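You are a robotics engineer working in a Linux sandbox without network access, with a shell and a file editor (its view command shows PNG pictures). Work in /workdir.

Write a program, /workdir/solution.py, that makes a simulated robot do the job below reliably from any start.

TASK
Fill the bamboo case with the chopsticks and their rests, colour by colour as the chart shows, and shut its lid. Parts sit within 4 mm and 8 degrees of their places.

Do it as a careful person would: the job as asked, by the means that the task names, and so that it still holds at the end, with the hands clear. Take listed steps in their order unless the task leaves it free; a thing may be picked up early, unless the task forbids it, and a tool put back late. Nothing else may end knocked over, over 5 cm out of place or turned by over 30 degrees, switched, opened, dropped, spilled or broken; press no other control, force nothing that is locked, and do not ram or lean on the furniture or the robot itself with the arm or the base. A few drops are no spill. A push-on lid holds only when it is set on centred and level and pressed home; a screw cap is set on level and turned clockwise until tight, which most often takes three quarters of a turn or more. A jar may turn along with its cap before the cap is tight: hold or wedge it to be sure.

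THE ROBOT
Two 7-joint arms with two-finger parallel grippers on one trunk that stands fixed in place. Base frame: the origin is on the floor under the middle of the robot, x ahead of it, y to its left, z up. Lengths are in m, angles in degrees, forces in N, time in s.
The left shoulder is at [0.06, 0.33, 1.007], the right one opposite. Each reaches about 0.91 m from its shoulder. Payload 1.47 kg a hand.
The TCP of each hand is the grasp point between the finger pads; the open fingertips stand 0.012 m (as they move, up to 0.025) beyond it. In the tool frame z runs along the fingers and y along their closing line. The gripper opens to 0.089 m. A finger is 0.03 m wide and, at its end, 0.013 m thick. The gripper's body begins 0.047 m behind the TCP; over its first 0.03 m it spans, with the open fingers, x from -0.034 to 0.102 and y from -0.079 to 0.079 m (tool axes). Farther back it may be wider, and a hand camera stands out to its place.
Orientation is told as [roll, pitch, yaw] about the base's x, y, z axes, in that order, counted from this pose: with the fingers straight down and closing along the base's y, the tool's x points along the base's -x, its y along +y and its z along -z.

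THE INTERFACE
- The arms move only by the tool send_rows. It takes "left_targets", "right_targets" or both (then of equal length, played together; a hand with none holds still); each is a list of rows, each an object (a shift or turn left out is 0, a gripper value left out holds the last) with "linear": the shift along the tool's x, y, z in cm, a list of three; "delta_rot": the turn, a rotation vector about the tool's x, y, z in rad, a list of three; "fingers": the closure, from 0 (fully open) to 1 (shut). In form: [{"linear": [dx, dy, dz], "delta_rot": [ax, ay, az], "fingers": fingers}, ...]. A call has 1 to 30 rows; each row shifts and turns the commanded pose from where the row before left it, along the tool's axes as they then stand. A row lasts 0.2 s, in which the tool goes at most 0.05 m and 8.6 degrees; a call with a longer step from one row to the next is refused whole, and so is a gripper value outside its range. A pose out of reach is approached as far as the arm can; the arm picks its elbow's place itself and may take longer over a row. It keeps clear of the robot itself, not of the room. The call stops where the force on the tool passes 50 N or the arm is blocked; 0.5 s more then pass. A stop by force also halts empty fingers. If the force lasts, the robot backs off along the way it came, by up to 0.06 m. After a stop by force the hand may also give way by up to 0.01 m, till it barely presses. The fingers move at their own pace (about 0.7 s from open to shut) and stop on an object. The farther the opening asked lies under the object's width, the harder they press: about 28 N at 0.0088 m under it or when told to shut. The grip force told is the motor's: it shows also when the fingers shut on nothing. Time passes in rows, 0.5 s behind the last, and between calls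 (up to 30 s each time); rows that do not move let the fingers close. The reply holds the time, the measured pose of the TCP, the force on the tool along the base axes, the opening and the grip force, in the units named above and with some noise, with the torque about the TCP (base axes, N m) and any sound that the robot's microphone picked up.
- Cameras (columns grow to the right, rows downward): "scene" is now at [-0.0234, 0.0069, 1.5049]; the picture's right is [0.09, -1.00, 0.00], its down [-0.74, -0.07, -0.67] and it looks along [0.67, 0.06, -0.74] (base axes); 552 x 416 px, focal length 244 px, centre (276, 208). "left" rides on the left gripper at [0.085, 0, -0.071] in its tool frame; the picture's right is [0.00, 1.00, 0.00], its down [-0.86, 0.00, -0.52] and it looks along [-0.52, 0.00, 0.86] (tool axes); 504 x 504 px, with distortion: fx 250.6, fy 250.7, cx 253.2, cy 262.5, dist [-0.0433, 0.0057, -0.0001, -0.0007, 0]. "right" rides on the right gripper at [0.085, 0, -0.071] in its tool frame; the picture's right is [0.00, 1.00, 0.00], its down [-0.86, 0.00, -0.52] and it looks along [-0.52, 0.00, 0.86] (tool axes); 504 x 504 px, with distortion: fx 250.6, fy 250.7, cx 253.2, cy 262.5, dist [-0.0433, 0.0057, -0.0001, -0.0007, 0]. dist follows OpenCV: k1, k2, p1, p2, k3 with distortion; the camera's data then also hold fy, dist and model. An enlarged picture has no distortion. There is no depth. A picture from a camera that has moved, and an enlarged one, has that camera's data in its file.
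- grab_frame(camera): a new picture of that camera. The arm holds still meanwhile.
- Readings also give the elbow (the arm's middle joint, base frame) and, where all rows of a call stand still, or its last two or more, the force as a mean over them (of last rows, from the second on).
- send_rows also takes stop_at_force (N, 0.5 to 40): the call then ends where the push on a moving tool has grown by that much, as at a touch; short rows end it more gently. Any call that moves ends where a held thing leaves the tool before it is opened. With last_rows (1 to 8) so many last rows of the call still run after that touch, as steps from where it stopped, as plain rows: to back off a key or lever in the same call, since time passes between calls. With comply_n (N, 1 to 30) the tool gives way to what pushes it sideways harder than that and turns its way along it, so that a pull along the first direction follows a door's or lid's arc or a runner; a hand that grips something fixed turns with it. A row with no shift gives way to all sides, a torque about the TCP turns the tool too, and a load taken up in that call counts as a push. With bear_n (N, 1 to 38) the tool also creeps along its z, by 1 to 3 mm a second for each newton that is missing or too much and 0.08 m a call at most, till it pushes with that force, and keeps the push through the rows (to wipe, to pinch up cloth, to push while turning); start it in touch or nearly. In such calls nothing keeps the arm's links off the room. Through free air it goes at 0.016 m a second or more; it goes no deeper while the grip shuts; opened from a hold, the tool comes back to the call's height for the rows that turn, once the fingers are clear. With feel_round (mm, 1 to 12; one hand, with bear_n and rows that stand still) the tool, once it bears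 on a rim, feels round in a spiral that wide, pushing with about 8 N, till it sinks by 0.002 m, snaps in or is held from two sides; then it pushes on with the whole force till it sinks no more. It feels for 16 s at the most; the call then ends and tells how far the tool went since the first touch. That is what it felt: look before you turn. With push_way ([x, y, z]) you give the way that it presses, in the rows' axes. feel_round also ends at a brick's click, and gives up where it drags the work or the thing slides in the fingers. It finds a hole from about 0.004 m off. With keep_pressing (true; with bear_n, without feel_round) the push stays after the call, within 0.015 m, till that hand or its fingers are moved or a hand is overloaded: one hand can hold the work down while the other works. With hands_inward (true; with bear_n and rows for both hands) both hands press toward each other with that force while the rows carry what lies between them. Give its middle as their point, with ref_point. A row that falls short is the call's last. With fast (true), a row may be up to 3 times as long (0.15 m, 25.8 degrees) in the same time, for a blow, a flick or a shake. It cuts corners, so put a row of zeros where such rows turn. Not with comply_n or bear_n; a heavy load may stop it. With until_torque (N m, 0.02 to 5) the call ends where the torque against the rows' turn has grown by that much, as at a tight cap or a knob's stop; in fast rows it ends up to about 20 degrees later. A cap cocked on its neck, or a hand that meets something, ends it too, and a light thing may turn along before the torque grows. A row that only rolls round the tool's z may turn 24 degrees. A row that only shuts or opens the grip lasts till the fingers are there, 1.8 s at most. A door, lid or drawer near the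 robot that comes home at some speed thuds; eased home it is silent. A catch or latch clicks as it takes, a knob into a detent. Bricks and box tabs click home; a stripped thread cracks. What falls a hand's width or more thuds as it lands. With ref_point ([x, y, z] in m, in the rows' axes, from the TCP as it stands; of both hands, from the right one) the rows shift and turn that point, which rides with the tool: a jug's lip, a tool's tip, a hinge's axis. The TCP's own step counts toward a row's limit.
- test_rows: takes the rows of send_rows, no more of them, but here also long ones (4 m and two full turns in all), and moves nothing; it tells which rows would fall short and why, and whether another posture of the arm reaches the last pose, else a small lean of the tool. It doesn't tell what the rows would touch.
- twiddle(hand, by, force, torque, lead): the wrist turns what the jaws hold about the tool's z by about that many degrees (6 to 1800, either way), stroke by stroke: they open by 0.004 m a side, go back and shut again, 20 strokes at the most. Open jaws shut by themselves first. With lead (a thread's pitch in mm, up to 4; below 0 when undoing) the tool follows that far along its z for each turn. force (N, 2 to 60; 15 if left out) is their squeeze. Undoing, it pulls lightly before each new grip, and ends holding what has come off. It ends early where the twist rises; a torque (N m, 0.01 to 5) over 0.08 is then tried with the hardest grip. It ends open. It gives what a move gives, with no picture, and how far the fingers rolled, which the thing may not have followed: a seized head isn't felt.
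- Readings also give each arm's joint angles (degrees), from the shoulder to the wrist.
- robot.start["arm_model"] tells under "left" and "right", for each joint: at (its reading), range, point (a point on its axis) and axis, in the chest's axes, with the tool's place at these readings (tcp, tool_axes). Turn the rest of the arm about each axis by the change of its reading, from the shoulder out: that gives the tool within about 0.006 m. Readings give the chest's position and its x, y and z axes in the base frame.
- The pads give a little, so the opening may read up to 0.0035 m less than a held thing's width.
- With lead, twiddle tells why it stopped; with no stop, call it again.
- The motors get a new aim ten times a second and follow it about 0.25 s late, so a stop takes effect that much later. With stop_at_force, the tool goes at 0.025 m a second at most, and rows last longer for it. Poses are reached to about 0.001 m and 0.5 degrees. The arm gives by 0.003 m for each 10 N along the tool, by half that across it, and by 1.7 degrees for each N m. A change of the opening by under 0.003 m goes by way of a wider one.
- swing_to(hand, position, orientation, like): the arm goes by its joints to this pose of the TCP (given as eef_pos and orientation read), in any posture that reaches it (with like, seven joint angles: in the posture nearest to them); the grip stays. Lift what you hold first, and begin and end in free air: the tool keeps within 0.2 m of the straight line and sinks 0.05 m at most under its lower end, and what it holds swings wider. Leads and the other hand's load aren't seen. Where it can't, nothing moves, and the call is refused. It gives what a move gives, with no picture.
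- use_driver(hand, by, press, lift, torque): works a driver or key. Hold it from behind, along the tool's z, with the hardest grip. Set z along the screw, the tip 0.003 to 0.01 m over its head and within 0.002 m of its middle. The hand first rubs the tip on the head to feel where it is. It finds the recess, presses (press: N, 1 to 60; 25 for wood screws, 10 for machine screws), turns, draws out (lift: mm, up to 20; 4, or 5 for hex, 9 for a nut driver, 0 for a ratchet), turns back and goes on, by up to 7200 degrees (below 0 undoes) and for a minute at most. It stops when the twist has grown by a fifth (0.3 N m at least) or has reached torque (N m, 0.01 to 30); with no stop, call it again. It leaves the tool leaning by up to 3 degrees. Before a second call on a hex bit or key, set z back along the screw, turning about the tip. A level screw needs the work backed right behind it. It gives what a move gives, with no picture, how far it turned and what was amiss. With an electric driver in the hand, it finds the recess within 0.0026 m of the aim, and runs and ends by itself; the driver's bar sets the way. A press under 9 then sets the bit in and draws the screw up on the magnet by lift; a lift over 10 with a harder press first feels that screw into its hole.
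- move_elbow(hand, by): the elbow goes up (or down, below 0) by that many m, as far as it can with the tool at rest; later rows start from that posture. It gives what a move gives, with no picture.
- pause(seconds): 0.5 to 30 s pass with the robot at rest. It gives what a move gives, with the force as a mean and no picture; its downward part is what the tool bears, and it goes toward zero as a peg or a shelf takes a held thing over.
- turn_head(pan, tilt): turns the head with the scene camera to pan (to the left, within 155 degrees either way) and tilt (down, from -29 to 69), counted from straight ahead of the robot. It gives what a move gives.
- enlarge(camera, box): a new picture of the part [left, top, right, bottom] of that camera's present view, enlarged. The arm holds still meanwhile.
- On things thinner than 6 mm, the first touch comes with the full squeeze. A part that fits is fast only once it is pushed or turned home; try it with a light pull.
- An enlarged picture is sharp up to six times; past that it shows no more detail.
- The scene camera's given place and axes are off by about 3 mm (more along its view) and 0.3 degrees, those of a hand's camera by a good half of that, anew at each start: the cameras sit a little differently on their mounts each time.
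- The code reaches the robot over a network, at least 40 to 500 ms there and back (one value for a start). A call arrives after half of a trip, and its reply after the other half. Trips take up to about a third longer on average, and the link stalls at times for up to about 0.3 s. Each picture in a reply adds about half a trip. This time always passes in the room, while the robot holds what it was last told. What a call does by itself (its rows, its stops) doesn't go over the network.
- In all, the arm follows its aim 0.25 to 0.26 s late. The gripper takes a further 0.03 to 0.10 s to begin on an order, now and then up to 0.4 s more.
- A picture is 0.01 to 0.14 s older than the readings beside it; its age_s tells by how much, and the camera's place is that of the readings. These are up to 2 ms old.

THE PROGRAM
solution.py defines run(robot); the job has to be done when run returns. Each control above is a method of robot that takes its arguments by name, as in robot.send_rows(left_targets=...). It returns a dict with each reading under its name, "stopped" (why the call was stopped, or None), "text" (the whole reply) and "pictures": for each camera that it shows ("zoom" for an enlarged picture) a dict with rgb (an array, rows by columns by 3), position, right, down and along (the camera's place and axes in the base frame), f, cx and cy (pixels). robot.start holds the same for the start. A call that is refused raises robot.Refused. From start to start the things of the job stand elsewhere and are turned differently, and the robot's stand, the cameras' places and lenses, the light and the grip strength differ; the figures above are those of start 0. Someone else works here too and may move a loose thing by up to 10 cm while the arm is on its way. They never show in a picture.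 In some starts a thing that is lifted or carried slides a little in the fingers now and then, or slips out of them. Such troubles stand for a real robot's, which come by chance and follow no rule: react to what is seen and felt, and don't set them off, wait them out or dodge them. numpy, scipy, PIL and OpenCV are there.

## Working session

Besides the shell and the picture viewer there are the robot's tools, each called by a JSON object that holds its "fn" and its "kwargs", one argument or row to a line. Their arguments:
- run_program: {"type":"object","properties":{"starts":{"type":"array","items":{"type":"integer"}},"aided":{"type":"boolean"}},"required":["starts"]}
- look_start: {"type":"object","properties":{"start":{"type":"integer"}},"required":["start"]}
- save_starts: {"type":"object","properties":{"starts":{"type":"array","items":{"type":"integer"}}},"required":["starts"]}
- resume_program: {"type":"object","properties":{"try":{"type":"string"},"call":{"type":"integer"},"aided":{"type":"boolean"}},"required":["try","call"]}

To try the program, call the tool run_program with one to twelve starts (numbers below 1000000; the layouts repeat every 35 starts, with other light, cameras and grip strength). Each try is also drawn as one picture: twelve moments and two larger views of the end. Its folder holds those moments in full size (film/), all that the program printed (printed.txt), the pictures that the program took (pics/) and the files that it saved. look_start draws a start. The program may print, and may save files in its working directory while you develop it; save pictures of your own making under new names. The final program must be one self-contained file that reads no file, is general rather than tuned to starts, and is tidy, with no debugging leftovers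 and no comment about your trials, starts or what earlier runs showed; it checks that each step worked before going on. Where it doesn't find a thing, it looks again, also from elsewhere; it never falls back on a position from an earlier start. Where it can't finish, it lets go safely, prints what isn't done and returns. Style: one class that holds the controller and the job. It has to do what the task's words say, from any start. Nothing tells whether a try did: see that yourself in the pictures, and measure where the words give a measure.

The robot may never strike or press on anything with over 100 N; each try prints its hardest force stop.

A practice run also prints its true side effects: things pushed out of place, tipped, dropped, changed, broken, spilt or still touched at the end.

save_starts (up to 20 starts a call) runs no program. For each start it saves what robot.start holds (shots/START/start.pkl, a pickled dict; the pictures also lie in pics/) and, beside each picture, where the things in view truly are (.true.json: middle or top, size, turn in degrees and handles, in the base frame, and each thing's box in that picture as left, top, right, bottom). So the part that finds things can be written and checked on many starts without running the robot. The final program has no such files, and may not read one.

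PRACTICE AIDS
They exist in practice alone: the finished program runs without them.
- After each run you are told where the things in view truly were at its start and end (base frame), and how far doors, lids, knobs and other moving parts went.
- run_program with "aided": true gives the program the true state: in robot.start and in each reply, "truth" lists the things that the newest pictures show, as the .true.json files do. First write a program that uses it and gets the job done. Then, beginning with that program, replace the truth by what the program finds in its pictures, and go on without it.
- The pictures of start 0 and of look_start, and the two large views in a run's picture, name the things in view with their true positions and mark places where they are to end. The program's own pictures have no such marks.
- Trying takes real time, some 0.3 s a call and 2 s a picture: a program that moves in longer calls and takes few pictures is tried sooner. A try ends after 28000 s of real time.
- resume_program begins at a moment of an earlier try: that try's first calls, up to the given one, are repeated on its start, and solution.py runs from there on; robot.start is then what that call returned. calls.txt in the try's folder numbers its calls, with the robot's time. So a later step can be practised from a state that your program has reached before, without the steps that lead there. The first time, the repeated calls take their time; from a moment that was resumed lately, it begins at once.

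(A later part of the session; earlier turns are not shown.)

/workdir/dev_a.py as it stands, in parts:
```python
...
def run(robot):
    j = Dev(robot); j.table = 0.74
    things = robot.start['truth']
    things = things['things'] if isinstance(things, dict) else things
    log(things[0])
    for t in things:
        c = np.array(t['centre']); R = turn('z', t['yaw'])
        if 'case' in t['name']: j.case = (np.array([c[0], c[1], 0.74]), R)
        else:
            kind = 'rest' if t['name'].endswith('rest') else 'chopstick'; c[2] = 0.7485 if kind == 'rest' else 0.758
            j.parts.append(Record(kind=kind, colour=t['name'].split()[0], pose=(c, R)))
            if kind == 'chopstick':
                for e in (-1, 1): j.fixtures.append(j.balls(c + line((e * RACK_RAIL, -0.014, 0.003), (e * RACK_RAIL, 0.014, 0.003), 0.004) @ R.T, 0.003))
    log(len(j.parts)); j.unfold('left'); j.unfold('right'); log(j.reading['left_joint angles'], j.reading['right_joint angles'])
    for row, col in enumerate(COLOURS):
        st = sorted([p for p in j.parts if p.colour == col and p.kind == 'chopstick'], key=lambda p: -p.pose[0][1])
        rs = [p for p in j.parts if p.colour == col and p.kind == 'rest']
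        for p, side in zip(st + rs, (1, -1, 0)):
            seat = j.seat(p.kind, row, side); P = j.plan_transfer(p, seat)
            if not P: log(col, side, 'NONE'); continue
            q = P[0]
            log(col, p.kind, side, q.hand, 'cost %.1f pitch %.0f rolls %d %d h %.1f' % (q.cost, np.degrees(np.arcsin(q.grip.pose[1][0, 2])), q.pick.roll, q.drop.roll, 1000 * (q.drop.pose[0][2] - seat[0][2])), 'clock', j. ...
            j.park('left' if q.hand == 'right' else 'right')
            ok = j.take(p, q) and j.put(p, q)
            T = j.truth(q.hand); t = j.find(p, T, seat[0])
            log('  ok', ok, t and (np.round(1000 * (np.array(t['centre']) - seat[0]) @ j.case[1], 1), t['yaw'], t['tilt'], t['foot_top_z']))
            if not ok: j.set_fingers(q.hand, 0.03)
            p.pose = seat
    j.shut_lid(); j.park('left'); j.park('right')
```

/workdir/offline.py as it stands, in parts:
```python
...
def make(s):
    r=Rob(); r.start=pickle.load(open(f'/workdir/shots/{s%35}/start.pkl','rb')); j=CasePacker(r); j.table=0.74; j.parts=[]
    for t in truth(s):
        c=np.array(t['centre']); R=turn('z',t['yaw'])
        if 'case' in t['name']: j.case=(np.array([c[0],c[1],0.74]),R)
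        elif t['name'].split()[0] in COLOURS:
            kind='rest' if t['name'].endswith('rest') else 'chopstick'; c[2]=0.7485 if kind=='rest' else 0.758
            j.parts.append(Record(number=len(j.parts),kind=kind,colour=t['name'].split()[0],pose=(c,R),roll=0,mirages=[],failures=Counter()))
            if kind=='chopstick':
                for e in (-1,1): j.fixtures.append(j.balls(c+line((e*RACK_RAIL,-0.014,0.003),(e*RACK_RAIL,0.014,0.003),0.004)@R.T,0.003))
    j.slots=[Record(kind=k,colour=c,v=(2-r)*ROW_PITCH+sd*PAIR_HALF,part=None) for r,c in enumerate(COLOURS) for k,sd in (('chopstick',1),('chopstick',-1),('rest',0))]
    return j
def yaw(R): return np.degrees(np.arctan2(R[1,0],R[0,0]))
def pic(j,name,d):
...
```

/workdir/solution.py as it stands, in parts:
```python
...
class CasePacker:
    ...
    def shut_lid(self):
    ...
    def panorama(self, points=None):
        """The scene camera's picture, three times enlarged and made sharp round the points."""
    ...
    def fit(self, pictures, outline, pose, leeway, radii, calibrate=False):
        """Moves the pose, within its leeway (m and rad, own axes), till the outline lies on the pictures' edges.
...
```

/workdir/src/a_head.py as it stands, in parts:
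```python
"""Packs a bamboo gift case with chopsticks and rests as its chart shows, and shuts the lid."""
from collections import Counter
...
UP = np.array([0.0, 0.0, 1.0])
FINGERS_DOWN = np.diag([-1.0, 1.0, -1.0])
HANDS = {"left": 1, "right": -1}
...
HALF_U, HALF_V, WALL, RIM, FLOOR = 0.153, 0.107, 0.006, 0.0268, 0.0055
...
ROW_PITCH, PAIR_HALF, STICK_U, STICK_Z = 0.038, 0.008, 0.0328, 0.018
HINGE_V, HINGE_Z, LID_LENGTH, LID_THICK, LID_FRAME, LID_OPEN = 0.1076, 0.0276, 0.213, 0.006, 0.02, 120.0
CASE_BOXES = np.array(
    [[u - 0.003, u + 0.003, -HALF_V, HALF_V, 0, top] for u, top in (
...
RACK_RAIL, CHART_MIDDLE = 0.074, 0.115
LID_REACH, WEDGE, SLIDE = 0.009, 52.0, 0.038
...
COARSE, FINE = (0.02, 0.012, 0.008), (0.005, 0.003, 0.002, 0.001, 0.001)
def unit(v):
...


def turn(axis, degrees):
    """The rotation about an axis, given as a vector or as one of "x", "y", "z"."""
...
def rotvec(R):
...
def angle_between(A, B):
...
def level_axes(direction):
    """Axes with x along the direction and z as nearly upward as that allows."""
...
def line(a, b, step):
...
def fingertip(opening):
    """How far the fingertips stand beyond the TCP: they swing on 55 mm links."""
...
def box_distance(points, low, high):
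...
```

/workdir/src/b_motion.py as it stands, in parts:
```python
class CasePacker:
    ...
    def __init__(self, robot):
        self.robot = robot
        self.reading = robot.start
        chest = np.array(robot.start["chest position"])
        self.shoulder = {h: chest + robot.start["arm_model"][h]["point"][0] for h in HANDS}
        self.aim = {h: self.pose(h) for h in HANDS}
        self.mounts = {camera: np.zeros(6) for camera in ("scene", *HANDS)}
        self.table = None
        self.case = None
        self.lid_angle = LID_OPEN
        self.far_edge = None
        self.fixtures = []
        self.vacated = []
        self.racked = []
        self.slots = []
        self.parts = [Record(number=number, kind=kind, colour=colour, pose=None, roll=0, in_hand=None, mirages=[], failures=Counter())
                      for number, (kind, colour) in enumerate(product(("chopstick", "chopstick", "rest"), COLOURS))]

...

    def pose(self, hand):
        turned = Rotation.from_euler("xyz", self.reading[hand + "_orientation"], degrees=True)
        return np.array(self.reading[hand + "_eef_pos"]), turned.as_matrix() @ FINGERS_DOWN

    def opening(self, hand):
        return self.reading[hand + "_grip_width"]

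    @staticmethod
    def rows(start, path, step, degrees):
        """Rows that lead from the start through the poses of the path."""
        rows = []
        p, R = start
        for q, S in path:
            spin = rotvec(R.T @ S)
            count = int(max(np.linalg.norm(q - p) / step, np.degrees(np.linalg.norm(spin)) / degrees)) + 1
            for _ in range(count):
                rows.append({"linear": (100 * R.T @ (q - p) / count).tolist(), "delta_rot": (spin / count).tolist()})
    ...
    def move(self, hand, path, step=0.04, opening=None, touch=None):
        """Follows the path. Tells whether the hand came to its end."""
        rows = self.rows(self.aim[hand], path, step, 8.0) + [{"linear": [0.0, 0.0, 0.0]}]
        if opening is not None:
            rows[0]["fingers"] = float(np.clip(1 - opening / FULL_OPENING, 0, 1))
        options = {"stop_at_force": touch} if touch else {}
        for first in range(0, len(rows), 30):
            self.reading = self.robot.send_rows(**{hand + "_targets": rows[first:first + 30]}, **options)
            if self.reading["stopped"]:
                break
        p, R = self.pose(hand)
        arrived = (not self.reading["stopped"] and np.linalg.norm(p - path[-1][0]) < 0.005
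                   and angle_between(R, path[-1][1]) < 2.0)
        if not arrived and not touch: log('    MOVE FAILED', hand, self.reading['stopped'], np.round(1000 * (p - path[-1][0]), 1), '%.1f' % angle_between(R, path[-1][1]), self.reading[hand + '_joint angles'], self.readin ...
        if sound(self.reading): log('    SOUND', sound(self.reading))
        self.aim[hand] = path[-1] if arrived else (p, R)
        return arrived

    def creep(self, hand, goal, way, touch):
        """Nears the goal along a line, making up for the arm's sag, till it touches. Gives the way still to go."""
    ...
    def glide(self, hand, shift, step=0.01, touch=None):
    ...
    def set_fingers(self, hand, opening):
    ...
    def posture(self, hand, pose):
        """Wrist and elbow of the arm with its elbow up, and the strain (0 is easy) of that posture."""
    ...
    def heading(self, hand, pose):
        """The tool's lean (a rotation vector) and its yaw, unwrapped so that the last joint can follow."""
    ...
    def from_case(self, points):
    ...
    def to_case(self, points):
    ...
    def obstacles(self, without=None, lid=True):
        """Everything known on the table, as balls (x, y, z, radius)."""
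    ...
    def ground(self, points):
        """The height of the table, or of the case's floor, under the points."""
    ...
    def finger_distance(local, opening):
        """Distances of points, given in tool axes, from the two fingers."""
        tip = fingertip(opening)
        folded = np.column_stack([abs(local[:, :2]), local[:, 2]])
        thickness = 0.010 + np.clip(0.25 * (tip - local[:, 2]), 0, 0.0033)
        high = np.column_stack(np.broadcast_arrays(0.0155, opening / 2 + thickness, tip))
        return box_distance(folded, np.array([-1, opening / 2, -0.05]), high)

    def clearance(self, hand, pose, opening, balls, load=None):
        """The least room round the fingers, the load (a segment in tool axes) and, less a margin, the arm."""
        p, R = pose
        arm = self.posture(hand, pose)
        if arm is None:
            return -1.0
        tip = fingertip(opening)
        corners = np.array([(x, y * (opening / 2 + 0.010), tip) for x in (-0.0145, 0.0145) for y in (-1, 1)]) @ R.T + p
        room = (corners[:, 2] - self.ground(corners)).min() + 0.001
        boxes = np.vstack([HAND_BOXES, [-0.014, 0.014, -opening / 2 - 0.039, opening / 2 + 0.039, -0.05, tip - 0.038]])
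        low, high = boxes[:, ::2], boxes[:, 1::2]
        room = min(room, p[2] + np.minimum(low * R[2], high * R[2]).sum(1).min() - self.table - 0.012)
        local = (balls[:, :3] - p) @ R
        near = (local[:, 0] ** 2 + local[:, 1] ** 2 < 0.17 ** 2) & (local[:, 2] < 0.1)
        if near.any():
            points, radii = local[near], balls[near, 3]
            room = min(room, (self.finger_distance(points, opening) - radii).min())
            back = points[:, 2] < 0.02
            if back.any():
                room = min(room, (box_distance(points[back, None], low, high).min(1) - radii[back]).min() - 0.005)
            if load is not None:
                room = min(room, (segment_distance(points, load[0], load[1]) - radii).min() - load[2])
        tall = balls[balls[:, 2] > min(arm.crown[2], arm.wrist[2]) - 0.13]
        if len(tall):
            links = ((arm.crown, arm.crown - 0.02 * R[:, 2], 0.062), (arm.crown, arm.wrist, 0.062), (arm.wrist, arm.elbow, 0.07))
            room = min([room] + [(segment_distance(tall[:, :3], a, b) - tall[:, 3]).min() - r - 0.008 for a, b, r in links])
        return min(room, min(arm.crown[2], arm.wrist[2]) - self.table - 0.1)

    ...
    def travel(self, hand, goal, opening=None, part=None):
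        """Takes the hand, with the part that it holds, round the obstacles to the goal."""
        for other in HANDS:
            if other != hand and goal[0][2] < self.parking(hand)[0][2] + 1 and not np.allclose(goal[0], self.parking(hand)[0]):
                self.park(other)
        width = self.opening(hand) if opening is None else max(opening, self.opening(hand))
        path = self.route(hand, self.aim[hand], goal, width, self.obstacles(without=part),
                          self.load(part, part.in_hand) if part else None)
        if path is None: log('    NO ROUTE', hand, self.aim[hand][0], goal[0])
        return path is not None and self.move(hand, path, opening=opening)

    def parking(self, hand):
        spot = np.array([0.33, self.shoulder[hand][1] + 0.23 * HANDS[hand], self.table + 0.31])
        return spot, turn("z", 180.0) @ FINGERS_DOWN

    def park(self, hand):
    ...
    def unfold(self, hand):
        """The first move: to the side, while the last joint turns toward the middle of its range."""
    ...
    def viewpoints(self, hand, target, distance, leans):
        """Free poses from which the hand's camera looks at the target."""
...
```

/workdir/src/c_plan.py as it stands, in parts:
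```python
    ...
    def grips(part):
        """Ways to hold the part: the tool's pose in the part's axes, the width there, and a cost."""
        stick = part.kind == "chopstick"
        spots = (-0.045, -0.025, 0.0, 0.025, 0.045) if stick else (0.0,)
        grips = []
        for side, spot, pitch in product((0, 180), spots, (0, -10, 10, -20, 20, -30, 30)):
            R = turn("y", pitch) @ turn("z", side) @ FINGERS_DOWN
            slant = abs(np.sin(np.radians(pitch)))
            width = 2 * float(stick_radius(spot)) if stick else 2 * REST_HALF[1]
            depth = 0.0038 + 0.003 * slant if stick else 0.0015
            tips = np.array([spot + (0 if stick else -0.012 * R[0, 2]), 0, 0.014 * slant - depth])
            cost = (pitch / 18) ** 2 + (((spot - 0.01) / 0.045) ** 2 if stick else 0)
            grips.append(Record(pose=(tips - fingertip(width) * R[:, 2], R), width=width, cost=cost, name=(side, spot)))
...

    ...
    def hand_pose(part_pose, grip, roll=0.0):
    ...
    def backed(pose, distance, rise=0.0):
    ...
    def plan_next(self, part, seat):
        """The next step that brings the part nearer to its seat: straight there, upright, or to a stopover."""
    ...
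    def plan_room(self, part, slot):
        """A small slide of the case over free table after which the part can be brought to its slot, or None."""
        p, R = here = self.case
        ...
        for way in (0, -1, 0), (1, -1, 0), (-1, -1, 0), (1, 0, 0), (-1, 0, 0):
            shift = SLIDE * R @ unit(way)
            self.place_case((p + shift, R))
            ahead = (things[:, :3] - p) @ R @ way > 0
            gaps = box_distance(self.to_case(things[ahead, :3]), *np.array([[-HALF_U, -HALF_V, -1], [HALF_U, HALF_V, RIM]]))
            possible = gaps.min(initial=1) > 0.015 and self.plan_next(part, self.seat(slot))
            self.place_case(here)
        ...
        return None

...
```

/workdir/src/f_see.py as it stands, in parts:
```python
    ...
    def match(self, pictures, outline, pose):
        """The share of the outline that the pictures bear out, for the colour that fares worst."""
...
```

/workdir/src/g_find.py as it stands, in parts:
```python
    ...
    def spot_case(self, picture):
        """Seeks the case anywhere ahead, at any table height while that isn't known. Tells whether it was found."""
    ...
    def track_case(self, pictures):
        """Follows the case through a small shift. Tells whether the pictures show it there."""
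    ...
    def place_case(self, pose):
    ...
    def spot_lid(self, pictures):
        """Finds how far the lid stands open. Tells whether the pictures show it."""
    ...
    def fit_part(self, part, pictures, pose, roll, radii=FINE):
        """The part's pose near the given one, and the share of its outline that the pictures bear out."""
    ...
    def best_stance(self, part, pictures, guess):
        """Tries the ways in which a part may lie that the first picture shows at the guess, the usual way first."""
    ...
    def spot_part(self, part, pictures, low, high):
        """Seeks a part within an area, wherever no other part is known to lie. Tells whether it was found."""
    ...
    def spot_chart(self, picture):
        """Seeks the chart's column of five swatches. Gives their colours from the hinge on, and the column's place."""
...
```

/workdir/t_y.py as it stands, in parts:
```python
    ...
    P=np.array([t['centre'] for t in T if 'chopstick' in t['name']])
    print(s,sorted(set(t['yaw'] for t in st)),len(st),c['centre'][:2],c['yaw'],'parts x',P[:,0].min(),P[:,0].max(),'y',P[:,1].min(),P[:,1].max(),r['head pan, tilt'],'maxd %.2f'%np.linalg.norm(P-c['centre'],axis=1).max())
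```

```bash
cd /workdir; cat > src/d_act.py <<'E'

    # ------------------------------------------------------------------ taking and putting down

    def examine(self, hand, part, poses, opening=None):
        """Looks at the part from the poses and notes how it lies. Tells whether it is where it was thought to be."""
        (p, R), roll, pictures = part.pose, part.roll, []
        for pose in poses:
            if pose is not None and self.travel(hand, pose, opening=opening):
                pictures.insert(0, self.snap(hand))
        if not pictures:
            return False
        if box_distance(self.to_case(p), *CASE_BOX) < 0.09 and not self.track_case(pictures[::-1]):
            self.regain_case(hand, pictures, must=box_distance(self.to_case(p), *CASE_BOX) < 0)
        result = self.fit_part(part, pictures, part.pose, roll, (0.007,) + FINE)
        if result.share < 0.75:
            result = max(result, self.best_stance(part, pictures, part.pose), key=lambda result: result.share)
        newest = self.match(pictures[:1], partial(self.part_outline, part, result.roll), result.pose)
        log('    examine', part.colour, part.kind, '%.2f %.2f' % (result.share, newest), result.roll, np.round(1000 * (result.pose[0] - p) @ R, 1), np.round(np.degrees(rotvec(R.T @ result.pose[1])), 1), self.err(part, result.pose))
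        if result.share > 0.5 and newest > 0.3:
            part.pose, part.roll = result.pose, result.roll
        elif not (self.spot_part(part, pictures, p[:2] - 0.15, p[:2] + 0.15) or self.spot_part(part, pictures[:1], p[:2] - 0.15, p[:2] + 0.15)):
            return False
        return part.roll == roll and np.linalg.norm(part.pose[0] - p) < 0.006 and angle_between(part.pose[1], R) < 8

    def aside(self, hand, part, hover, opening):
        """A pose beside the hover from which the part is well seen at another angle."""
        (p, R), balls = hover, self.obstacles()
        back = -0.04 if part.kind == "chopstick" and part.pose[1][:, 0] @ R[:, 0] < 0 else 0.0
        for x, y, z in [(x, side * y, z) for y, z in ((0.06, -0.025), (0.04, -0.04), (0.06, 0.0)) for x in (back, 0.0)
                        for side in sorted((-1, 1), key=lambda side: -side * R[2, 1])] + [(-0.05, 0, -0.03), (0.04, 0, -0.04), (0, 0, -0.06)]:
            pose = p + R @ [x, y, z], R
            if self.clearance(hand, pose, opening, balls) > 0.008:
                return pose
        return None

    def holds(self, hand):
        return self.opening(hand) > 0.002

    def take(self, plan):
        """Looks closely at the part, grips it and lifts it. Tells whether the hand holds it."""
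        part, hand, grip, opening = plan.part, plan.hand, plan.grip, plan.pick.opening
        hover = self.backed(self.hand_pose(part.pose, grip, plan.pick.roll), 0.05)
        part.failures[hand, grip.name] += 1
        if not self.examine(hand, part, [self.aside(hand, part, hover, opening), hover], opening):
            return False
        pose = self.hand_pose(part.pose, grip, plan.pick.roll)
        pose = self.backed(pose, 0.0, max(0.0, 0.0003 - self.headroom(pose, grip.width)))
        short = self.creep(hand, pose, -pose[1][:, 2], touch=5)
        width = self.set_fingers(hand, 0.0) if short < 0.004 else 0.0
        log('    gripped %.4f of %.4f' % (width, grip.width), self.reading[hand + '_contact_force'])
        if abs(width - grip.width) < 0.0035 + 0.1 * grip.width and self.holds(hand):
            p, R = self.pose(hand)
            S = R.T @ part.pose[1] @ turn("x", plan.pick.roll)
            part.in_hand = R.T @ (part.pose[0] - p) * [1, 0, 1], S
            if grip.name != "ends":
                part.in_hand = part.in_hand[0], cv2.Rodrigues(np.cross(S[:, 0], unit(S[:, 0] * [1, 0, 1])))[0] @ S
            lifted = self.backed(self.aim[hand], 0.0, 0.012)
            self.move(hand, [lifted, self.backed(lifted, 0.02), self.backed(lifted, 0.04)], step=0.007)
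            log('    lifted', self.opening(hand), self.reading[hand + '_contact_force'])
            if self.holds(hand):
                self.note_vacancy(part)
                return True
            self.let_go(hand, opening)
        else:
            self.let_go(hand, opening)
        return False

    def note_vacancy(self, part):
        p, R = part.pose
        if box_distance(self.to_case(p), *CASE_BOX) > 0:
            if part.kind == "rest":
                self.vacated.append(p)
            elif self.is_racked(part):
                self.racked.append(part.pose)

    def is_racked(self, part):
        p, R = part.pose
        return part.kind == "chopstick" and abs(p[2] - self.table - STICK_Z) < 0.004 and abs(R[2, 0]) < 0.02

    def let_go(self, hand, opening):
        self.set_fingers(hand, opening)
        self.move(hand, [self.backed(self.aim[hand], 0.05)], step=0.012)

    def check_hold(self, plan, picture):
        """Notes how the part really lies between the fingers."""
        part, (p, R), (q, S) = plan.part, self.pose(plan.hand), plan.part.in_hand
        outline, expected = partial(self.part_outline, part, part.roll), (p + R @ q, R @ S)
        shares = [self.match([picture], outline, expected)]
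        pose = self.fit([picture], outline, expected, (0.004, 0.0005, 0.001, 0, 0.03, 0.01), (0.008,) + FINE)
        shares.append(self.match([picture], outline, pose))
        log('    hold', np.round(shares, 2), np.round(1000 * (pose[0] - expected[0]) @ expected[1], 1), np.round(np.degrees(rotvec(expected[1].T @ pose[1])), 1), 'exp', self.err(part, expected))

    def put(self, plan):
        """Carries the part to its seat and lets it go there. Tells whether it came so far."""
        part, hand, drop = plan.part, plan.hand, plan.drop
        in_case = box_distance(self.to_case(drop.pose[0]), *CASE_BOX) < 0
        anchor = self.to_case(drop.pose[0]), self.case[1].T @ drop.pose[1]

        def goal():
            p, R = (self.from_case(anchor[0]), self.case[1] @ anchor[1]) if in_case else drop.pose
            R = R @ turn("x", drop.roll) @ part.in_hand[1].T
            return p - R @ part.in_hand[0], R

        for attempt in range(4):
            hover = self.backed(goal(), 0.0, 0.03)
            if not self.travel(hand, hover, part=part) or not self.holds(hand):
                break
            picture = self.snap(hand)
            if in_case and not self.track_case([picture]):
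                self.regain_case(hand, [picture], must=True)
            self.check_hold(plan, picture)
            if np.linalg.norm(goal()[0] + 0.03 * UP - hover[0]) > 0.008:
                continue
            short = self.creep(hand, goal(), UP, touch=3)
            if not self.holds(hand) or short < 0.003 or attempt >= 2:
                break
            self.move(hand, [hover], step=0.01)
        p, R = self.pose(hand)
        arrived = self.holds(hand) and np.linalg.norm(p - goal()[0]) < 0.015
        if self.holds(hand) and not arrived:
            self.put_back(plan)
            return False
        part.pose = p + R @ part.in_hand[0], level_axes(R @ part.in_hand[1][:, 0])
        if not arrived:
            log('    SLIPPED')
            part.pose = None
            return False
        self.let_go(hand, plan.grip.width + 0.0035)
        part.pose = (part.pose[0] + (plan.seat[0][2] - part.pose[0][2]) * UP if plan.seat else part.pose[0] - 0.004 * UP), part.pose[1]
        return True

    def put_back(self, plan):
        """Sets a part that can't be delivered down where it was taken."""
        part, hand = plan.part, plan.hand
        pose = self.hand_pose(part.pose, plan.grip, plan.pick.roll)
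        log('    PUT BACK')
        if not self.travel(hand, self.backed(pose, 0.04, 0.012), part=part):
            raise RuntimeError("the %s hand finds no way to set down the %s %s" % (hand, part.colour, part.kind))
        self.move(hand, [self.backed(pose, 0.0, 0.012), self.backed(pose, 0.0, 0.001)], step=0.01, touch=3)
        self.let_go(hand, plan.pick.opening)

    def slide_case(self, shift):
        """Takes the case by its front wall and draws it over the table."""
        balls = self.obstacles()
        balls = balls[~((abs(self.to_case(balls[:, :3])[:, 1] + HALF_V - WALL / 2) < 0.004) & (balls[:, 2] < self.table + RIM))]
        for u, pitch, side, hand in product((0.0, 0.03, 0.06), (0, -20, 20), (0, 180), HANDS):
            R = self.case[1] @ turn("y", pitch) @ turn("z", side) @ FINGERS_DOWN
            pose = self.from_case([u, WALL / 2 - HALF_V, RIM - 0.007]) - fingertip(WALL) * R[:, 2], R
            arms = [self.posture(hand, station) for station in (pose, (pose[0] + shift, R))]
            if None not in arms and max(arm.strain for arm in arms) < 0.5 and self.clearance(hand, pose, 0.014, balls) > 0.001:
                if not self.travel(hand, self.backed(pose, 0.05), opening=0.014):
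                    continue
                if self.creep(hand, pose, -R[:, 2], touch=5) < 0.003 and self.set_fingers(hand, 0.0) > 0.002:
                    start = self.pose(hand)[0]
                    self.glide(hand, shift, step=0.004, touch=25)
                    log('    slid', np.round(1000 * (self.pose(hand)[0] - start), 1), self.reading[hand + '_contact_force'])
                    self.place_case((self.case[0] + (self.pose(hand)[0] - start) * [1, 1, 0], self.case[1]))
                self.let_go(hand, 0.014)
                self.regain_case(hand, self.views(self.case[0], 0.25, 2), must=True)
                return
E
cat > src/h_job.py <<'E'

    # ------------------------------------------------------------------ looking round

    def views(self, target, distance, count, hands=None, varied=False):
        """Pictures of the target from so many different places, taken by the nearest hand that can."""
        for hand in hands or sorted(HANDS, key=lambda hand: np.linalg.norm(self.shoulder[hand] - target)):
            spots = self.viewpoints(hand, target, distance, (20, 40) if varied else (20,))
            yaw = self.heading(hand, self.aim[hand])[1]
            chosen = [min(spots, key=lambda spot: spot.lean + abs(spot.yaw - yaw) / 4)] if spots else []
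            while 0 < len(chosen) < min(count, len(spots)):
                chosen.append(max(spots, key=lambda spot: min(
                    np.linalg.norm(spot.eye - other.eye) + (0.003 if varied else -0.0005) * angle_between(spot.pose[1], other.pose[1])
                    for other in chosen)))
            pictures = [self.snap(hand) for spot in sorted(chosen, key=lambda spot: spot.yaw) if self.travel(hand, spot.pose, opening=0.08)]
            if pictures:
                return pictures
        return []

    def overview(self):
        """The sharp scene picture of the work and the chart."""
        x, y, _ = self.case[0]
        return self.panorama([(x + ahead, y + side, self.table + height) for ahead, height in ((-0.25, 0), (0.35, 0.2)) for side in (-0.45, 0.45)])

    def regain_case(self, hand, pictures, must):
        """Finds the case again after it has been moved."""
        log('    REGAIN CASE', must)
        if self.track_case(pictures) if pictures else False:
            return
        if not must:
            return
        for picture in pictures[:1] + [None]:
            if self.spot_case(picture or self.overview()):
                return
        raise RuntimeError("the case can't be found")

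    def find_case(self):
        pan, tilt = self.reading["head pan, tilt"]
        for swing in 0, 30, -30:
            if swing:
                self.reading = self.robot.turn_head(pan=pan + swing, tilt=tilt)
            if self.spot_case(self.panorama()):
                self.table = self.case[0][2]
                return
        raise RuntimeError("the case can't be found")

    def calibrate(self, scene):
        """Learns from views of the case how the cameras sit on their mounts, and the height of the table."""
        pictures = [scene]
        for hand in HANDS:
            pictures += self.views(self.from_case([0, -0.02, 0.01]), 0.27, 4, hands=[hand], varied=True)
        for radii in COARSE[1:], FINE[1:]:
            self.case = self.fit(pictures, self.case_outline, self.case, (0.02, 0.02, 0.01, 0, 0, 0.1), radii, calibrate=True)
        self.table = self.case[0][2]
        shares = [self.match([picture], self.case_outline, self.case) for picture in pictures]
        log('calibrated', np.round(shares, 2), np.round(1000 * self.case[0], 1), {c: np.round(1000 * m, 1) for c, m in self.mounts.items()})
        return min(shares[1:], default=0) > 0.6

    def read_chart(self, scene):
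        _, chart = self.spot_chart(scene)
        for side in () if chart else (0.3, 0.0, -0.3):
            for picture in self.views(self.case[0] + [0.1, side, 0.1], 0.3, 4, varied=True):
                chart = chart or self.spot_chart(picture)[1]
            if chart:
                break
        else:
            if not chart:
                raise RuntimeError("the chart can't be read")
        order, (x, y, _) = chart
        self.far_edge = x - 0.02
        board = np.stack(np.broadcast_arrays(x, y + np.arange(-0.34, 0.45, 0.03)[:, None], self.table + np.arange(0, 0.28, 0.03)), -1)
        self.fixtures.append(self.balls(board, 0.025))
        self.slots = [Record(kind=kind, colour=colour, v=(2 - row) * ROW_PITCH + side * PAIR_HALF, part=None)
                      for row, colour in enumerate(order) for kind, side in (("chopstick", 1), ("chopstick", -1), ("rest", 0))]
        log('chart', order, x, y)

    def find_parts(self, parts, pictures):
        y = self.case[0][1]
        for part in parts:
            if part.pose is None and self.spot_part(part, pictures, (0.2, y - 0.55), (self.far_edge, y + 0.55)):
                log('  found', part.colour, part.kind, np.round(part.pose[0], 3), part.roll, self.err(part, part.pose))
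                if self.is_racked(part) and box_distance(self.to_case(part.pose[0]), *CASE_BOX) > 0:
                    p, R = part.pose
                    rails = [line((x, -0.02, 0.003), (x, 0.02, 0.003), 0.004) for x in (-RACK_RAIL, RACK_RAIL)]
                    self.fixtures.append(self.balls(p + np.vstack(rails) @ R.T, 0.003))
        return all(part.pose for part in parts)

    def search(self, parts, near=None):
        """Looks for the parts, first near the given place, then from above all over the table."""
        for hand in HANDS:
            self.park(hand)
        scene = self.overview()
        self.regain_case(None, [scene], must=True)
        x, y, _ = self.case[0]
        places = [(x + ahead, y + side) for ahead in (-0.05, -0.2, 0.1) for side in (0.25, -0.25, 0.0)]
        for place in ([near[:2]] if near is not None else []) + places:
            if self.find_parts(parts, self.views(np.array([*place, self.table]), 0.27, 2) + [scene]):
                return

    def survey(self):
        for hand in HANDS:
            self.unfold(hand)
        self.find_case()
        scene = self.overview()
        self.track_case([scene])
        self.spot_lid([scene])
        self.read_chart(scene)
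        for attempt in range(3):
            if self.calibrate(scene):
                break
            for hand in HANDS:
                self.park(hand)
            self.mounts = {camera: np.zeros(6) for camera in self.mounts}
            scene = self.overview()
            self.regain_case(None, [scene], must=True)
        else:
            raise RuntimeError("the cameras don't agree on where the case is")
        self.home = self.case[0]
        pictures = [scene]
        for side in -0.27, 0.27:
            pictures += self.views(self.case[0] + [-0.02, side, 0], 0.3, 2)
        self.spot_lid(pictures)
        if not self.find_parts(self.parts, pictures):
            self.search(self.parts)

    # ------------------------------------------------------------------ the job

    def is_seated(self, part, slot):
        (p, R), (q, S) = part.pose, self.seat(slot)
        along, across, height = abs((p - q) @ S)
        slant = R[:, 0] @ S
        if part.kind == "chopstick":
            return along < 0.003 and across < 0.002 and height < 0.002 and slant[0] > np.cos(np.radians(1.3))
        return not part.roll and along < 0.0025 and across < 0.0025 and height < 0.002 and abs(slant[0]) > np.cos(np.radians(5))

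    def fill(self, slot):
        """Brings a part of the slot's kind and colour to sit in it."""
        last = None
        for _ in range(14):
            seated = [other.part for other in self.slots]
            parts = [part for part in self.parts if (part.kind, part.colour) == (slot.kind, slot.colour) and part not in seated]
            if not all(part.pose for part in parts):
                self.search(parts, near=last and self.pose(last.hand)[0])
            parts = [part for part in parts if part.pose]
            for part in parts:
                if self.is_seated(part, slot):
                    slot.part, part.pose = part, self.seat(slot)
                    log('  SEATED')
                    return
            if not parts:
                raise RuntimeError("no %s %s can be found" % (slot.colour, slot.kind))
            parts = [last.part] if last and last.part in parts else parts
            seat = self.seat(slot)
            plans = [plan for plan in (self.plan_next(part, seat) for part in parts) if plan]
            if not plans:
                shift = self.plan_room(parts[0], slot)
                log('  ROOM', shift)
                if shift is None:
                    raise RuntimeError("the %s %s is out of reach" % (slot.colour, slot.kind))
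                self.slide_case(shift)
                continue
            last = plan = max(plans, key=lambda plan: (plan.seat is not seat, plan.cost))
            log(slot.colour, slot.kind, '%.3f' % slot.v, plan.hand, 'cost %.1f' % plan.cost, plan.grip.name, 'pitch %.0f' % np.degrees(np.arcsin(plan.grip.pose[1][0, 2])), 'rolls', plan.pick.roll, plan.drop.roll, 'direct' if plan.seat is seat else 'STOPOVER', 'clock', self.reading['clock'], '%.0f' % (time.time() - T0))
            if self.take(plan) and self.put(plan):
                hover = self.aim[plan.hand]
                self.examine(plan.hand, plan.part, [hover, self.aside(plan.hand, plan.part, hover, plan.grip.width + 0.0035)])
        raise RuntimeError("the %s %s won't sit in its place" % (slot.colour, slot.kind))

    def do_job(self):
        try:
            self.survey()
            for slot in self.slots:
                self.fill(slot)
            self.shut_lid()
        except RuntimeError as trouble:
            log('NOT DONE', trouble)
            print("Not done:", trouble)
        for hand in HANDS:
            self.park(hand)
E
cat > dev_d.py <<'E'


import time, traceback
T0 = time.time()
_LOG = open('log.txt', 'w')
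def log(*a):
    print(*a, file=_LOG, flush=True)

def sound(r):
    return [l for l in r['text'].split('\n') if 'heard' in l.lower()]

class Dev(CasePacker):
    things = []
    count = 0
    def snap(self, camera):
        r = self.robot.grab_frame(camera=camera)
        t = r.get('truth') or []
        self.things = t['things'] if isinstance(t, dict) else t
        return self.picture(camera, r["pictures"][camera])
    def err(self, part, pose):
        name = part.colour + (' chopstick' if part.kind == 'chopstick' else ' chopstick rest')
        c = [t for t in self.things if t['name'] == name]
        if not c: return ''
        t = min(c, key=lambda t: np.linalg.norm(np.array(t['centre']) - pose[0]))
        y = np.degrees(np.arctan2(pose[1][1, 0], pose[1][0, 0]))
        return 'TRUE-est %s yaw %.1f tilt %s z %s' % (np.round(1000 * (np.array(t['centre']) - pose[0]) @ level_axes(pose[1][:, 0]), 1), (t['yaw'] - y + 90) % 180 - 90, t['tilt'], t['foot_top_z'])

def run(robot):
    np.set_printoptions(suppress=True, linewidth=250)
    try:
        Dev(robot).do_job()
    except Exception:
        log(traceback.format_exc())
    log('END %.0f' % (time.time() - T0))
E
python - <<'E'
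s=open('/workdir/src/a_head.py').read()
s=s.replace("CASE_BOXES = np.array(","CASE_BOX = np.array([[-HALF_U, -HALF_V, -1.0], [HALF_U, HALF_V, 1.0]])\nCASE_BOXES = np.array(")
open('/workdir/src/a_head.py','w').write(s)
s=open('/workdir/src/c_plan.py').read()
s=s.replace("shift = SLIDE * R @ unit(way)","shift = self.home + SLIDE * R @ unit(way) - p").replace("ahead = (things[:, :3] - p) @ R @ way > 0","ahead = (things[:, :3] - p) @ shift > 0").replace("*np.array([[-HALF_U, -HALF_V, -1], [HALF_U, HALF_V, RIM]]))","*CASE_BOX)").replace("possible = gaps.min(initial=1) > 0.015 and","possible = np.linalg.norm(shift) > 0.01 and gaps.min(initial=1) > 0.015 and")
open('/workdir/src/c_plan.py','w').write(s)
s=open('/workdir/src/b_motion.py').read()
s=s.replace('''        tip = fingertip(opening)
        corners = np.array([(x, y * (opening / 2 + 0.010), tip) for x in (-0.0145, 0.0145) for y in (-1, 1)]) @ R.T + p
        room = (corners[:, 2] - self.ground(corners)).min() + 0.001
''','''        tip = fingertip(opening)
        room = self.headroom(pose, opening) + 0.0025
''').replace('''    def clearance(self''','''    def headroom(self, pose, opening):
        """How high the fingertips stand over the ground."""
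        p, R = pose
        corners = p + np.array([(x, y * (opening / 2 + 0.010), fingertip(opening)) for x in (-0.0145, 0.0145) for y in (-1, 1)]) @ R.T
        return (corners[:, 2] - self.ground(corners)).min()

    def clearance(self''').replace("        self.far_edge = None\n","        self.home = None\n        self.far_edge = None\n")
s=s.replace("if other != hand and goal[0][2] < self.parking(hand)[0][2] + 1 and not np.allclose","if other != hand and not np.allclose")
s=s.replace("return spot, turn(\"z\", 180.0) @ FINGERS_DOWN","return spot, turn(\"z\", 180.0) @ FINGERS_DOWN").replace("self.table + 0.31])","self.shoulder[hand][2] + 0.04])")
open('/workdir/src/b_motion.py','w').write(s)
s=open('/workdir/offline.py').read()
s=s.replace("    return j\n","    j.home=j.case[0]; return j\n",1)
open('/workdir/offline.py','w').write(s)
E
grep -n "shoulder\[h\|arm_model" src/b_motion.py | head -3; python -c "
from offline import *
j=make(3); print(j.shoulder, j.parking('left'))"; cat src/*.py dev_d.py > solution.py; python -c "import solution"
```

```text
9:        self.shoulder = {h: chest + robot.start["arm_model"][h]["point"][0] for h in HANDS}
98:        shoulder, z = self.shoulder[hand], R[:, 2]
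128:        reach = p - WRIST_BACK * R[:, 2] - self.shoulder[hand]
{'left': array([0.06, 0.33, 1.01]), 'right': array([ 0.06, -0.33,  1.01])} (array([0.33, 0.56, 1.05]), array([[ 1., -0.,  0.],
       [-0., -1.,  0.],
       [ 0.,  0., -1.]]))
```

```bash
cd /workdir; python - <<'E'
s=open('/workdir/src/b_motion.py').read()
s=s.replace("room = self.headroom(pose, opening) + 0.0025","room = self.headroom(pose, opening) + 0.001")
open('/workdir/src/b_motion.py','w').write(s)
s=open('/workdir/src/c_plan.py').read()
s=s.replace('''    @staticmethod
    def grips(part):''','''    def grips(self, part):''').replace("            depth = 0.0038 + 0.003 * slant if stick else 0.0015\n",'''            centre = part.pose[0] + spot * part.pose[1][:, 0]
            depth = min(0.0038 + 0.003 * slant, max(centre[2] - self.ground([centre])[0] - 0.0008, 0.0015)) if stick else 0.0015
''')
open('/workdir/src/c_plan.py','w').write(s)
s=open('/workdir/src/h_job.py').read()
s=s.replace('self.reading["head pan, tilt"]','self.robot.start["head pan, tilt"]')
open('/workdir/src/h_job.py','w').write(s)
E
cat > mk.sh <<'E'
cd /workdir; cat src/*.py ${1:-dev_d.py} > solution.py; python -c "import solution" ; rm -f log.txt
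E
sh mk.sh
```

```text
(no output)
```

{"fn": "run_program", "kwargs": {
  "starts": [3,76,119],
  "aided": true
}}

```text
start 3: the program ran to its end; ended at 920 s after 475 calls; force stops 0; side effects: none; picture: runs/017_start3/film.png
truly, at the start (base frame, m): bamboo case middle [0.595, 0.133, 0.753], turned -90.0 degrees; red chopstick rest middle [0.504, -0.101, 0.748], turned -62.0 degrees; red chopstick middle [0.7, 0.433, 0.758], turned 0.0 degrees; red chopstick middle [0.7, -0.135, 0.758], turned 180.0 degrees; yellow chopstick rest middle [0.529, 0.499, 0.748], turned -113.0 degrees; yellow chopstick middle [0.7, 0.377, 0.758], turned 0.0 degrees; yellow chopstick middle [0.7, -0.191, 0.758], turned 180.0 degrees; green chopstick rest middle [0.494, -0.173, 0.748], turned 37.0 degrees; green chopstick middle [0.7, 0.461, 0.758], turned 0.0 degrees; green chopstick middle [0.7, -0.163, 0.758], turned 180.0 degrees; blue chopstick rest middle [0.49, 0.345, 0.748], turned 36.0 degrees; blue chopstick middle [0.7, 0.349, 0.758], turned 0.0 degrees; blue chopstick middle [0.7, -0.107, 0.758], turned 180.0 degrees; black chopstick rest middle [0.558, -0.129, 0.748], turned -81.0 degrees; black chopstick middle [0.7, 0.405, 0.758], turned 0.0 degrees; black chopstick middle [0.7, -0.079, 0.758], turned 180.0 degrees
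truly, at the end (base frame, m): bamboo case middle [0.594, 0.133, 0.753], turned -90.0 degrees; red chopstick rest middle [0.67, 0.249, 0.753], turned 90.0 degrees; red chopstick middle [0.663, 0.099, 0.758], turned -90.0 degrees; red chopstick middle [0.678, 0.101, 0.758], turned -90.0 degrees; yellow chopstick rest middle [0.631, 0.249, 0.753], turned 90.0 degrees; yellow chopstick middle [0.625, 0.101, 0.758], turned -90.0 degrees; yellow chopstick middle [0.641, 0.101, 0.758], turned -90.0 degrees; green chopstick rest middle [0.593, 0.25, 0.753], turned 90.0 degrees; green chopstick middle [0.587, 0.101, 0.758], turned -90.0 degrees; green chopstick middle [0.602, 0.101, 0.758], turned -90.0 degrees; blue chopstick rest middle [0.555, 0.25, 0.753], turned 90.0 degrees; blue chopstick middle [0.549, 0.099, 0.758], turned -90.0 degrees; blue chopstick middle [0.564, 0.1, 0.758], turned -90.0 degrees; black chopstick rest middle [0.517, 0.248, 0.753], turned -90.0 degrees; black chopstick middle [0.526, 0.1, 0.758], turned -90.0 degrees; black chopstick middle [0.511, 0.099, 0.758], turned -90.0 degrees
Not done: the black rest is out of reach

start 76: the program ran to its end; ended at 575 s after 301 calls; force stops 0; side effects: rest blue is still touched; picture: runs/017_start76/film.png
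truly, at the start (base frame, m): bamboo case middle [0.707, 0.041, 0.753], turned -91.0 degrees; red chopstick rest middle [0.556, -0.147, 0.748], turned -179.0 degrees; red chopstick middle [0.75, 0.333, 0.758], turned 0.0 degrees; red chopstick middle [0.75, -0.235, 0.758], turned 180.0 degrees; yellow chopstick rest middle [0.543, 0.381, 0.748], turned 124.0 degrees; yellow chopstick middle [0.75, 0.277, 0.758], turned 0.0 degrees; yellow chopstick middle [0.75, -0.291, 0.758], turned 180.0 degrees; green chopstick rest middle [0.544, -0.282, 0.748], turned 29.0 degrees; green chopstick middle [0.75, 0.361, 0.758], turned 0.0 degrees; green chopstick middle [0.75, -0.263, 0.758], turned 180.0 degrees; blue chopstick rest middle [0.528, 0.188, 0.748], turned -95.0 degrees; blue chopstick middle [0.75, 0.249, 0.758], turned 0.0 degrees; blue chopstick middle [0.75, -0.207, 0.758], turned 180.0 degrees; black chopstick rest middle [0.582, -0.215, 0.748], turned -16.0 degrees; black chopstick middle [0.75, 0.305, 0.758], turned 0.0 degrees; black chopstick middle [0.75, -0.179, 0.758], turned 180.0 degrees
truly, at the end (base frame, m): bamboo case middle [0.709, 0.041, 0.753], turned -91.0 degrees; red chopstick rest middle [0.787, 0.158, 0.753], turned 90.0 degrees; red chopstick middle [0.793, 0.008, 0.758], turned -91.0 degrees; red chopstick middle [0.777, 0.006, 0.758], turned -91.0 degrees; yellow chopstick rest middle [0.749, 0.157, 0.753], turned -92.0 degrees; yellow chopstick middle [0.755, 0.007, 0.758], turned -91.0 degrees; yellow chopstick middle [0.739, 0.007, 0.758], turned -91.0 degrees; green chopstick rest middle [0.71, 0.159, 0.753], turned -91.0 degrees; green chopstick middle [0.717, 0.009, 0.758], turned -91.0 degrees; green chopstick middle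 [0.701, 0.008, 0.758], turned -91.0 degrees; blue chopstick rest middle [0.331, 0.56, 1.023], turned -180.0 degrees; blue chopstick middle [0.679, 0.009, 0.758], turned -91.0 degrees; blue chopstick middle [0.663, 0.009, 0.758], turned -91.0 degrees; black chopstick rest middle [0.582, -0.215, 0.748], turned -16.0 degrees; black chopstick middle [0.75, 0.305, 0.758], turned 0.0 degrees; black chopstick middle [0.75, -0.179, 0.758], turned 180.0 degrees
Not done: the case can't be found

start 119: the program ran to its end; ended at 482 s after 209 calls; force stops 0; side effects: stick green b is still touched; picture: runs/017_start119/film.png
truly, at the start (base frame, m): bamboo case middle [0.532, 0.247, 0.753], turned -90.0 degrees; red chopstick rest middle [0.423, 0.021, 0.748], turned -31.0 degrees; red chopstick middle [0.6, 0.533, 0.758], turned 0.0 degrees; red chopstick middle [0.6, -0.035, 0.758], turned 180.0 degrees; yellow chopstick rest middle [0.398, 0.517, 0.748], turned -89.0 degrees; yellow chopstick middle [0.6, 0.477, 0.758], turned 0.0 degrees; yellow chopstick middle [0.6, -0.091, 0.758], turned 180.0 degrees; green chopstick rest middle [0.366, -0.119, 0.748], turned -4.0 degrees; green chopstick middle [0.6, 0.561, 0.758], turned 0.0 degrees; green chopstick middle [0.6, -0.063, 0.758], turned 180.0 degrees; blue chopstick rest middle [0.395, 0.452, 0.748], turned -119.0 degrees; blue chopstick middle [0.6, 0.449, 0.758], turned 0.0 degrees; blue chopstick middle [0.6, -0.007, 0.758], turned 180.0 degrees; black chopstick rest middle [0.415, -0.052, 0.748], turned 112.0 degrees; black chopstick middle [0.6, 0.505, 0.758], turned 0.0 degrees; black chopstick middle [0.6, 0.021, 0.758], turned 180.0 degrees
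truly, at the end (base frame, m): bamboo case middle [0.533, 0.247, 0.753], turned -90.0 degrees; red chopstick rest middle [0.609, 0.365, 0.753], turned 91.0 degrees; red chopstick middle [0.617, 0.214, 0.758], turned -90.0 degrees; red chopstick middle [0.601, 0.216, 0.758], turned -90.0 degrees; yellow chopstick rest middle [0.57, 0.365, 0.753], turned 90.0 degrees; yellow chopstick middle [0.564, 0.215, 0.758], turned -90.0 degrees; yellow chopstick middle [0.579, 0.215, 0.758], turned -90.0 degrees; green chopstick rest middle [0.366, -0.119, 0.748], turned -4.0 degrees; green chopstick middle [0.541, 0.213, 0.758], turned -90.0 degrees; green chopstick middle [0.331, -0.56, 1.025], turned -180.0 degrees; blue chopstick rest middle [0.395, 0.452, 0.748], turned -119.0 degrees; blue chopstick middle [0.6, 0.449, 0.758], turned 0.0 degrees; blue chopstick middle [0.6, -0.007, 0.758], turned 180.0 degrees; black chopstick rest middle [0.415, -0.052, 0.748], turned 112.0 degrees; black chopstick middle [0.6, 0.505, 0.758], turned 0.0 degrees; black chopstick middle [0.6, 0.021, 0.758], turned 180.0 degrees
Not done: the case can't be found
```

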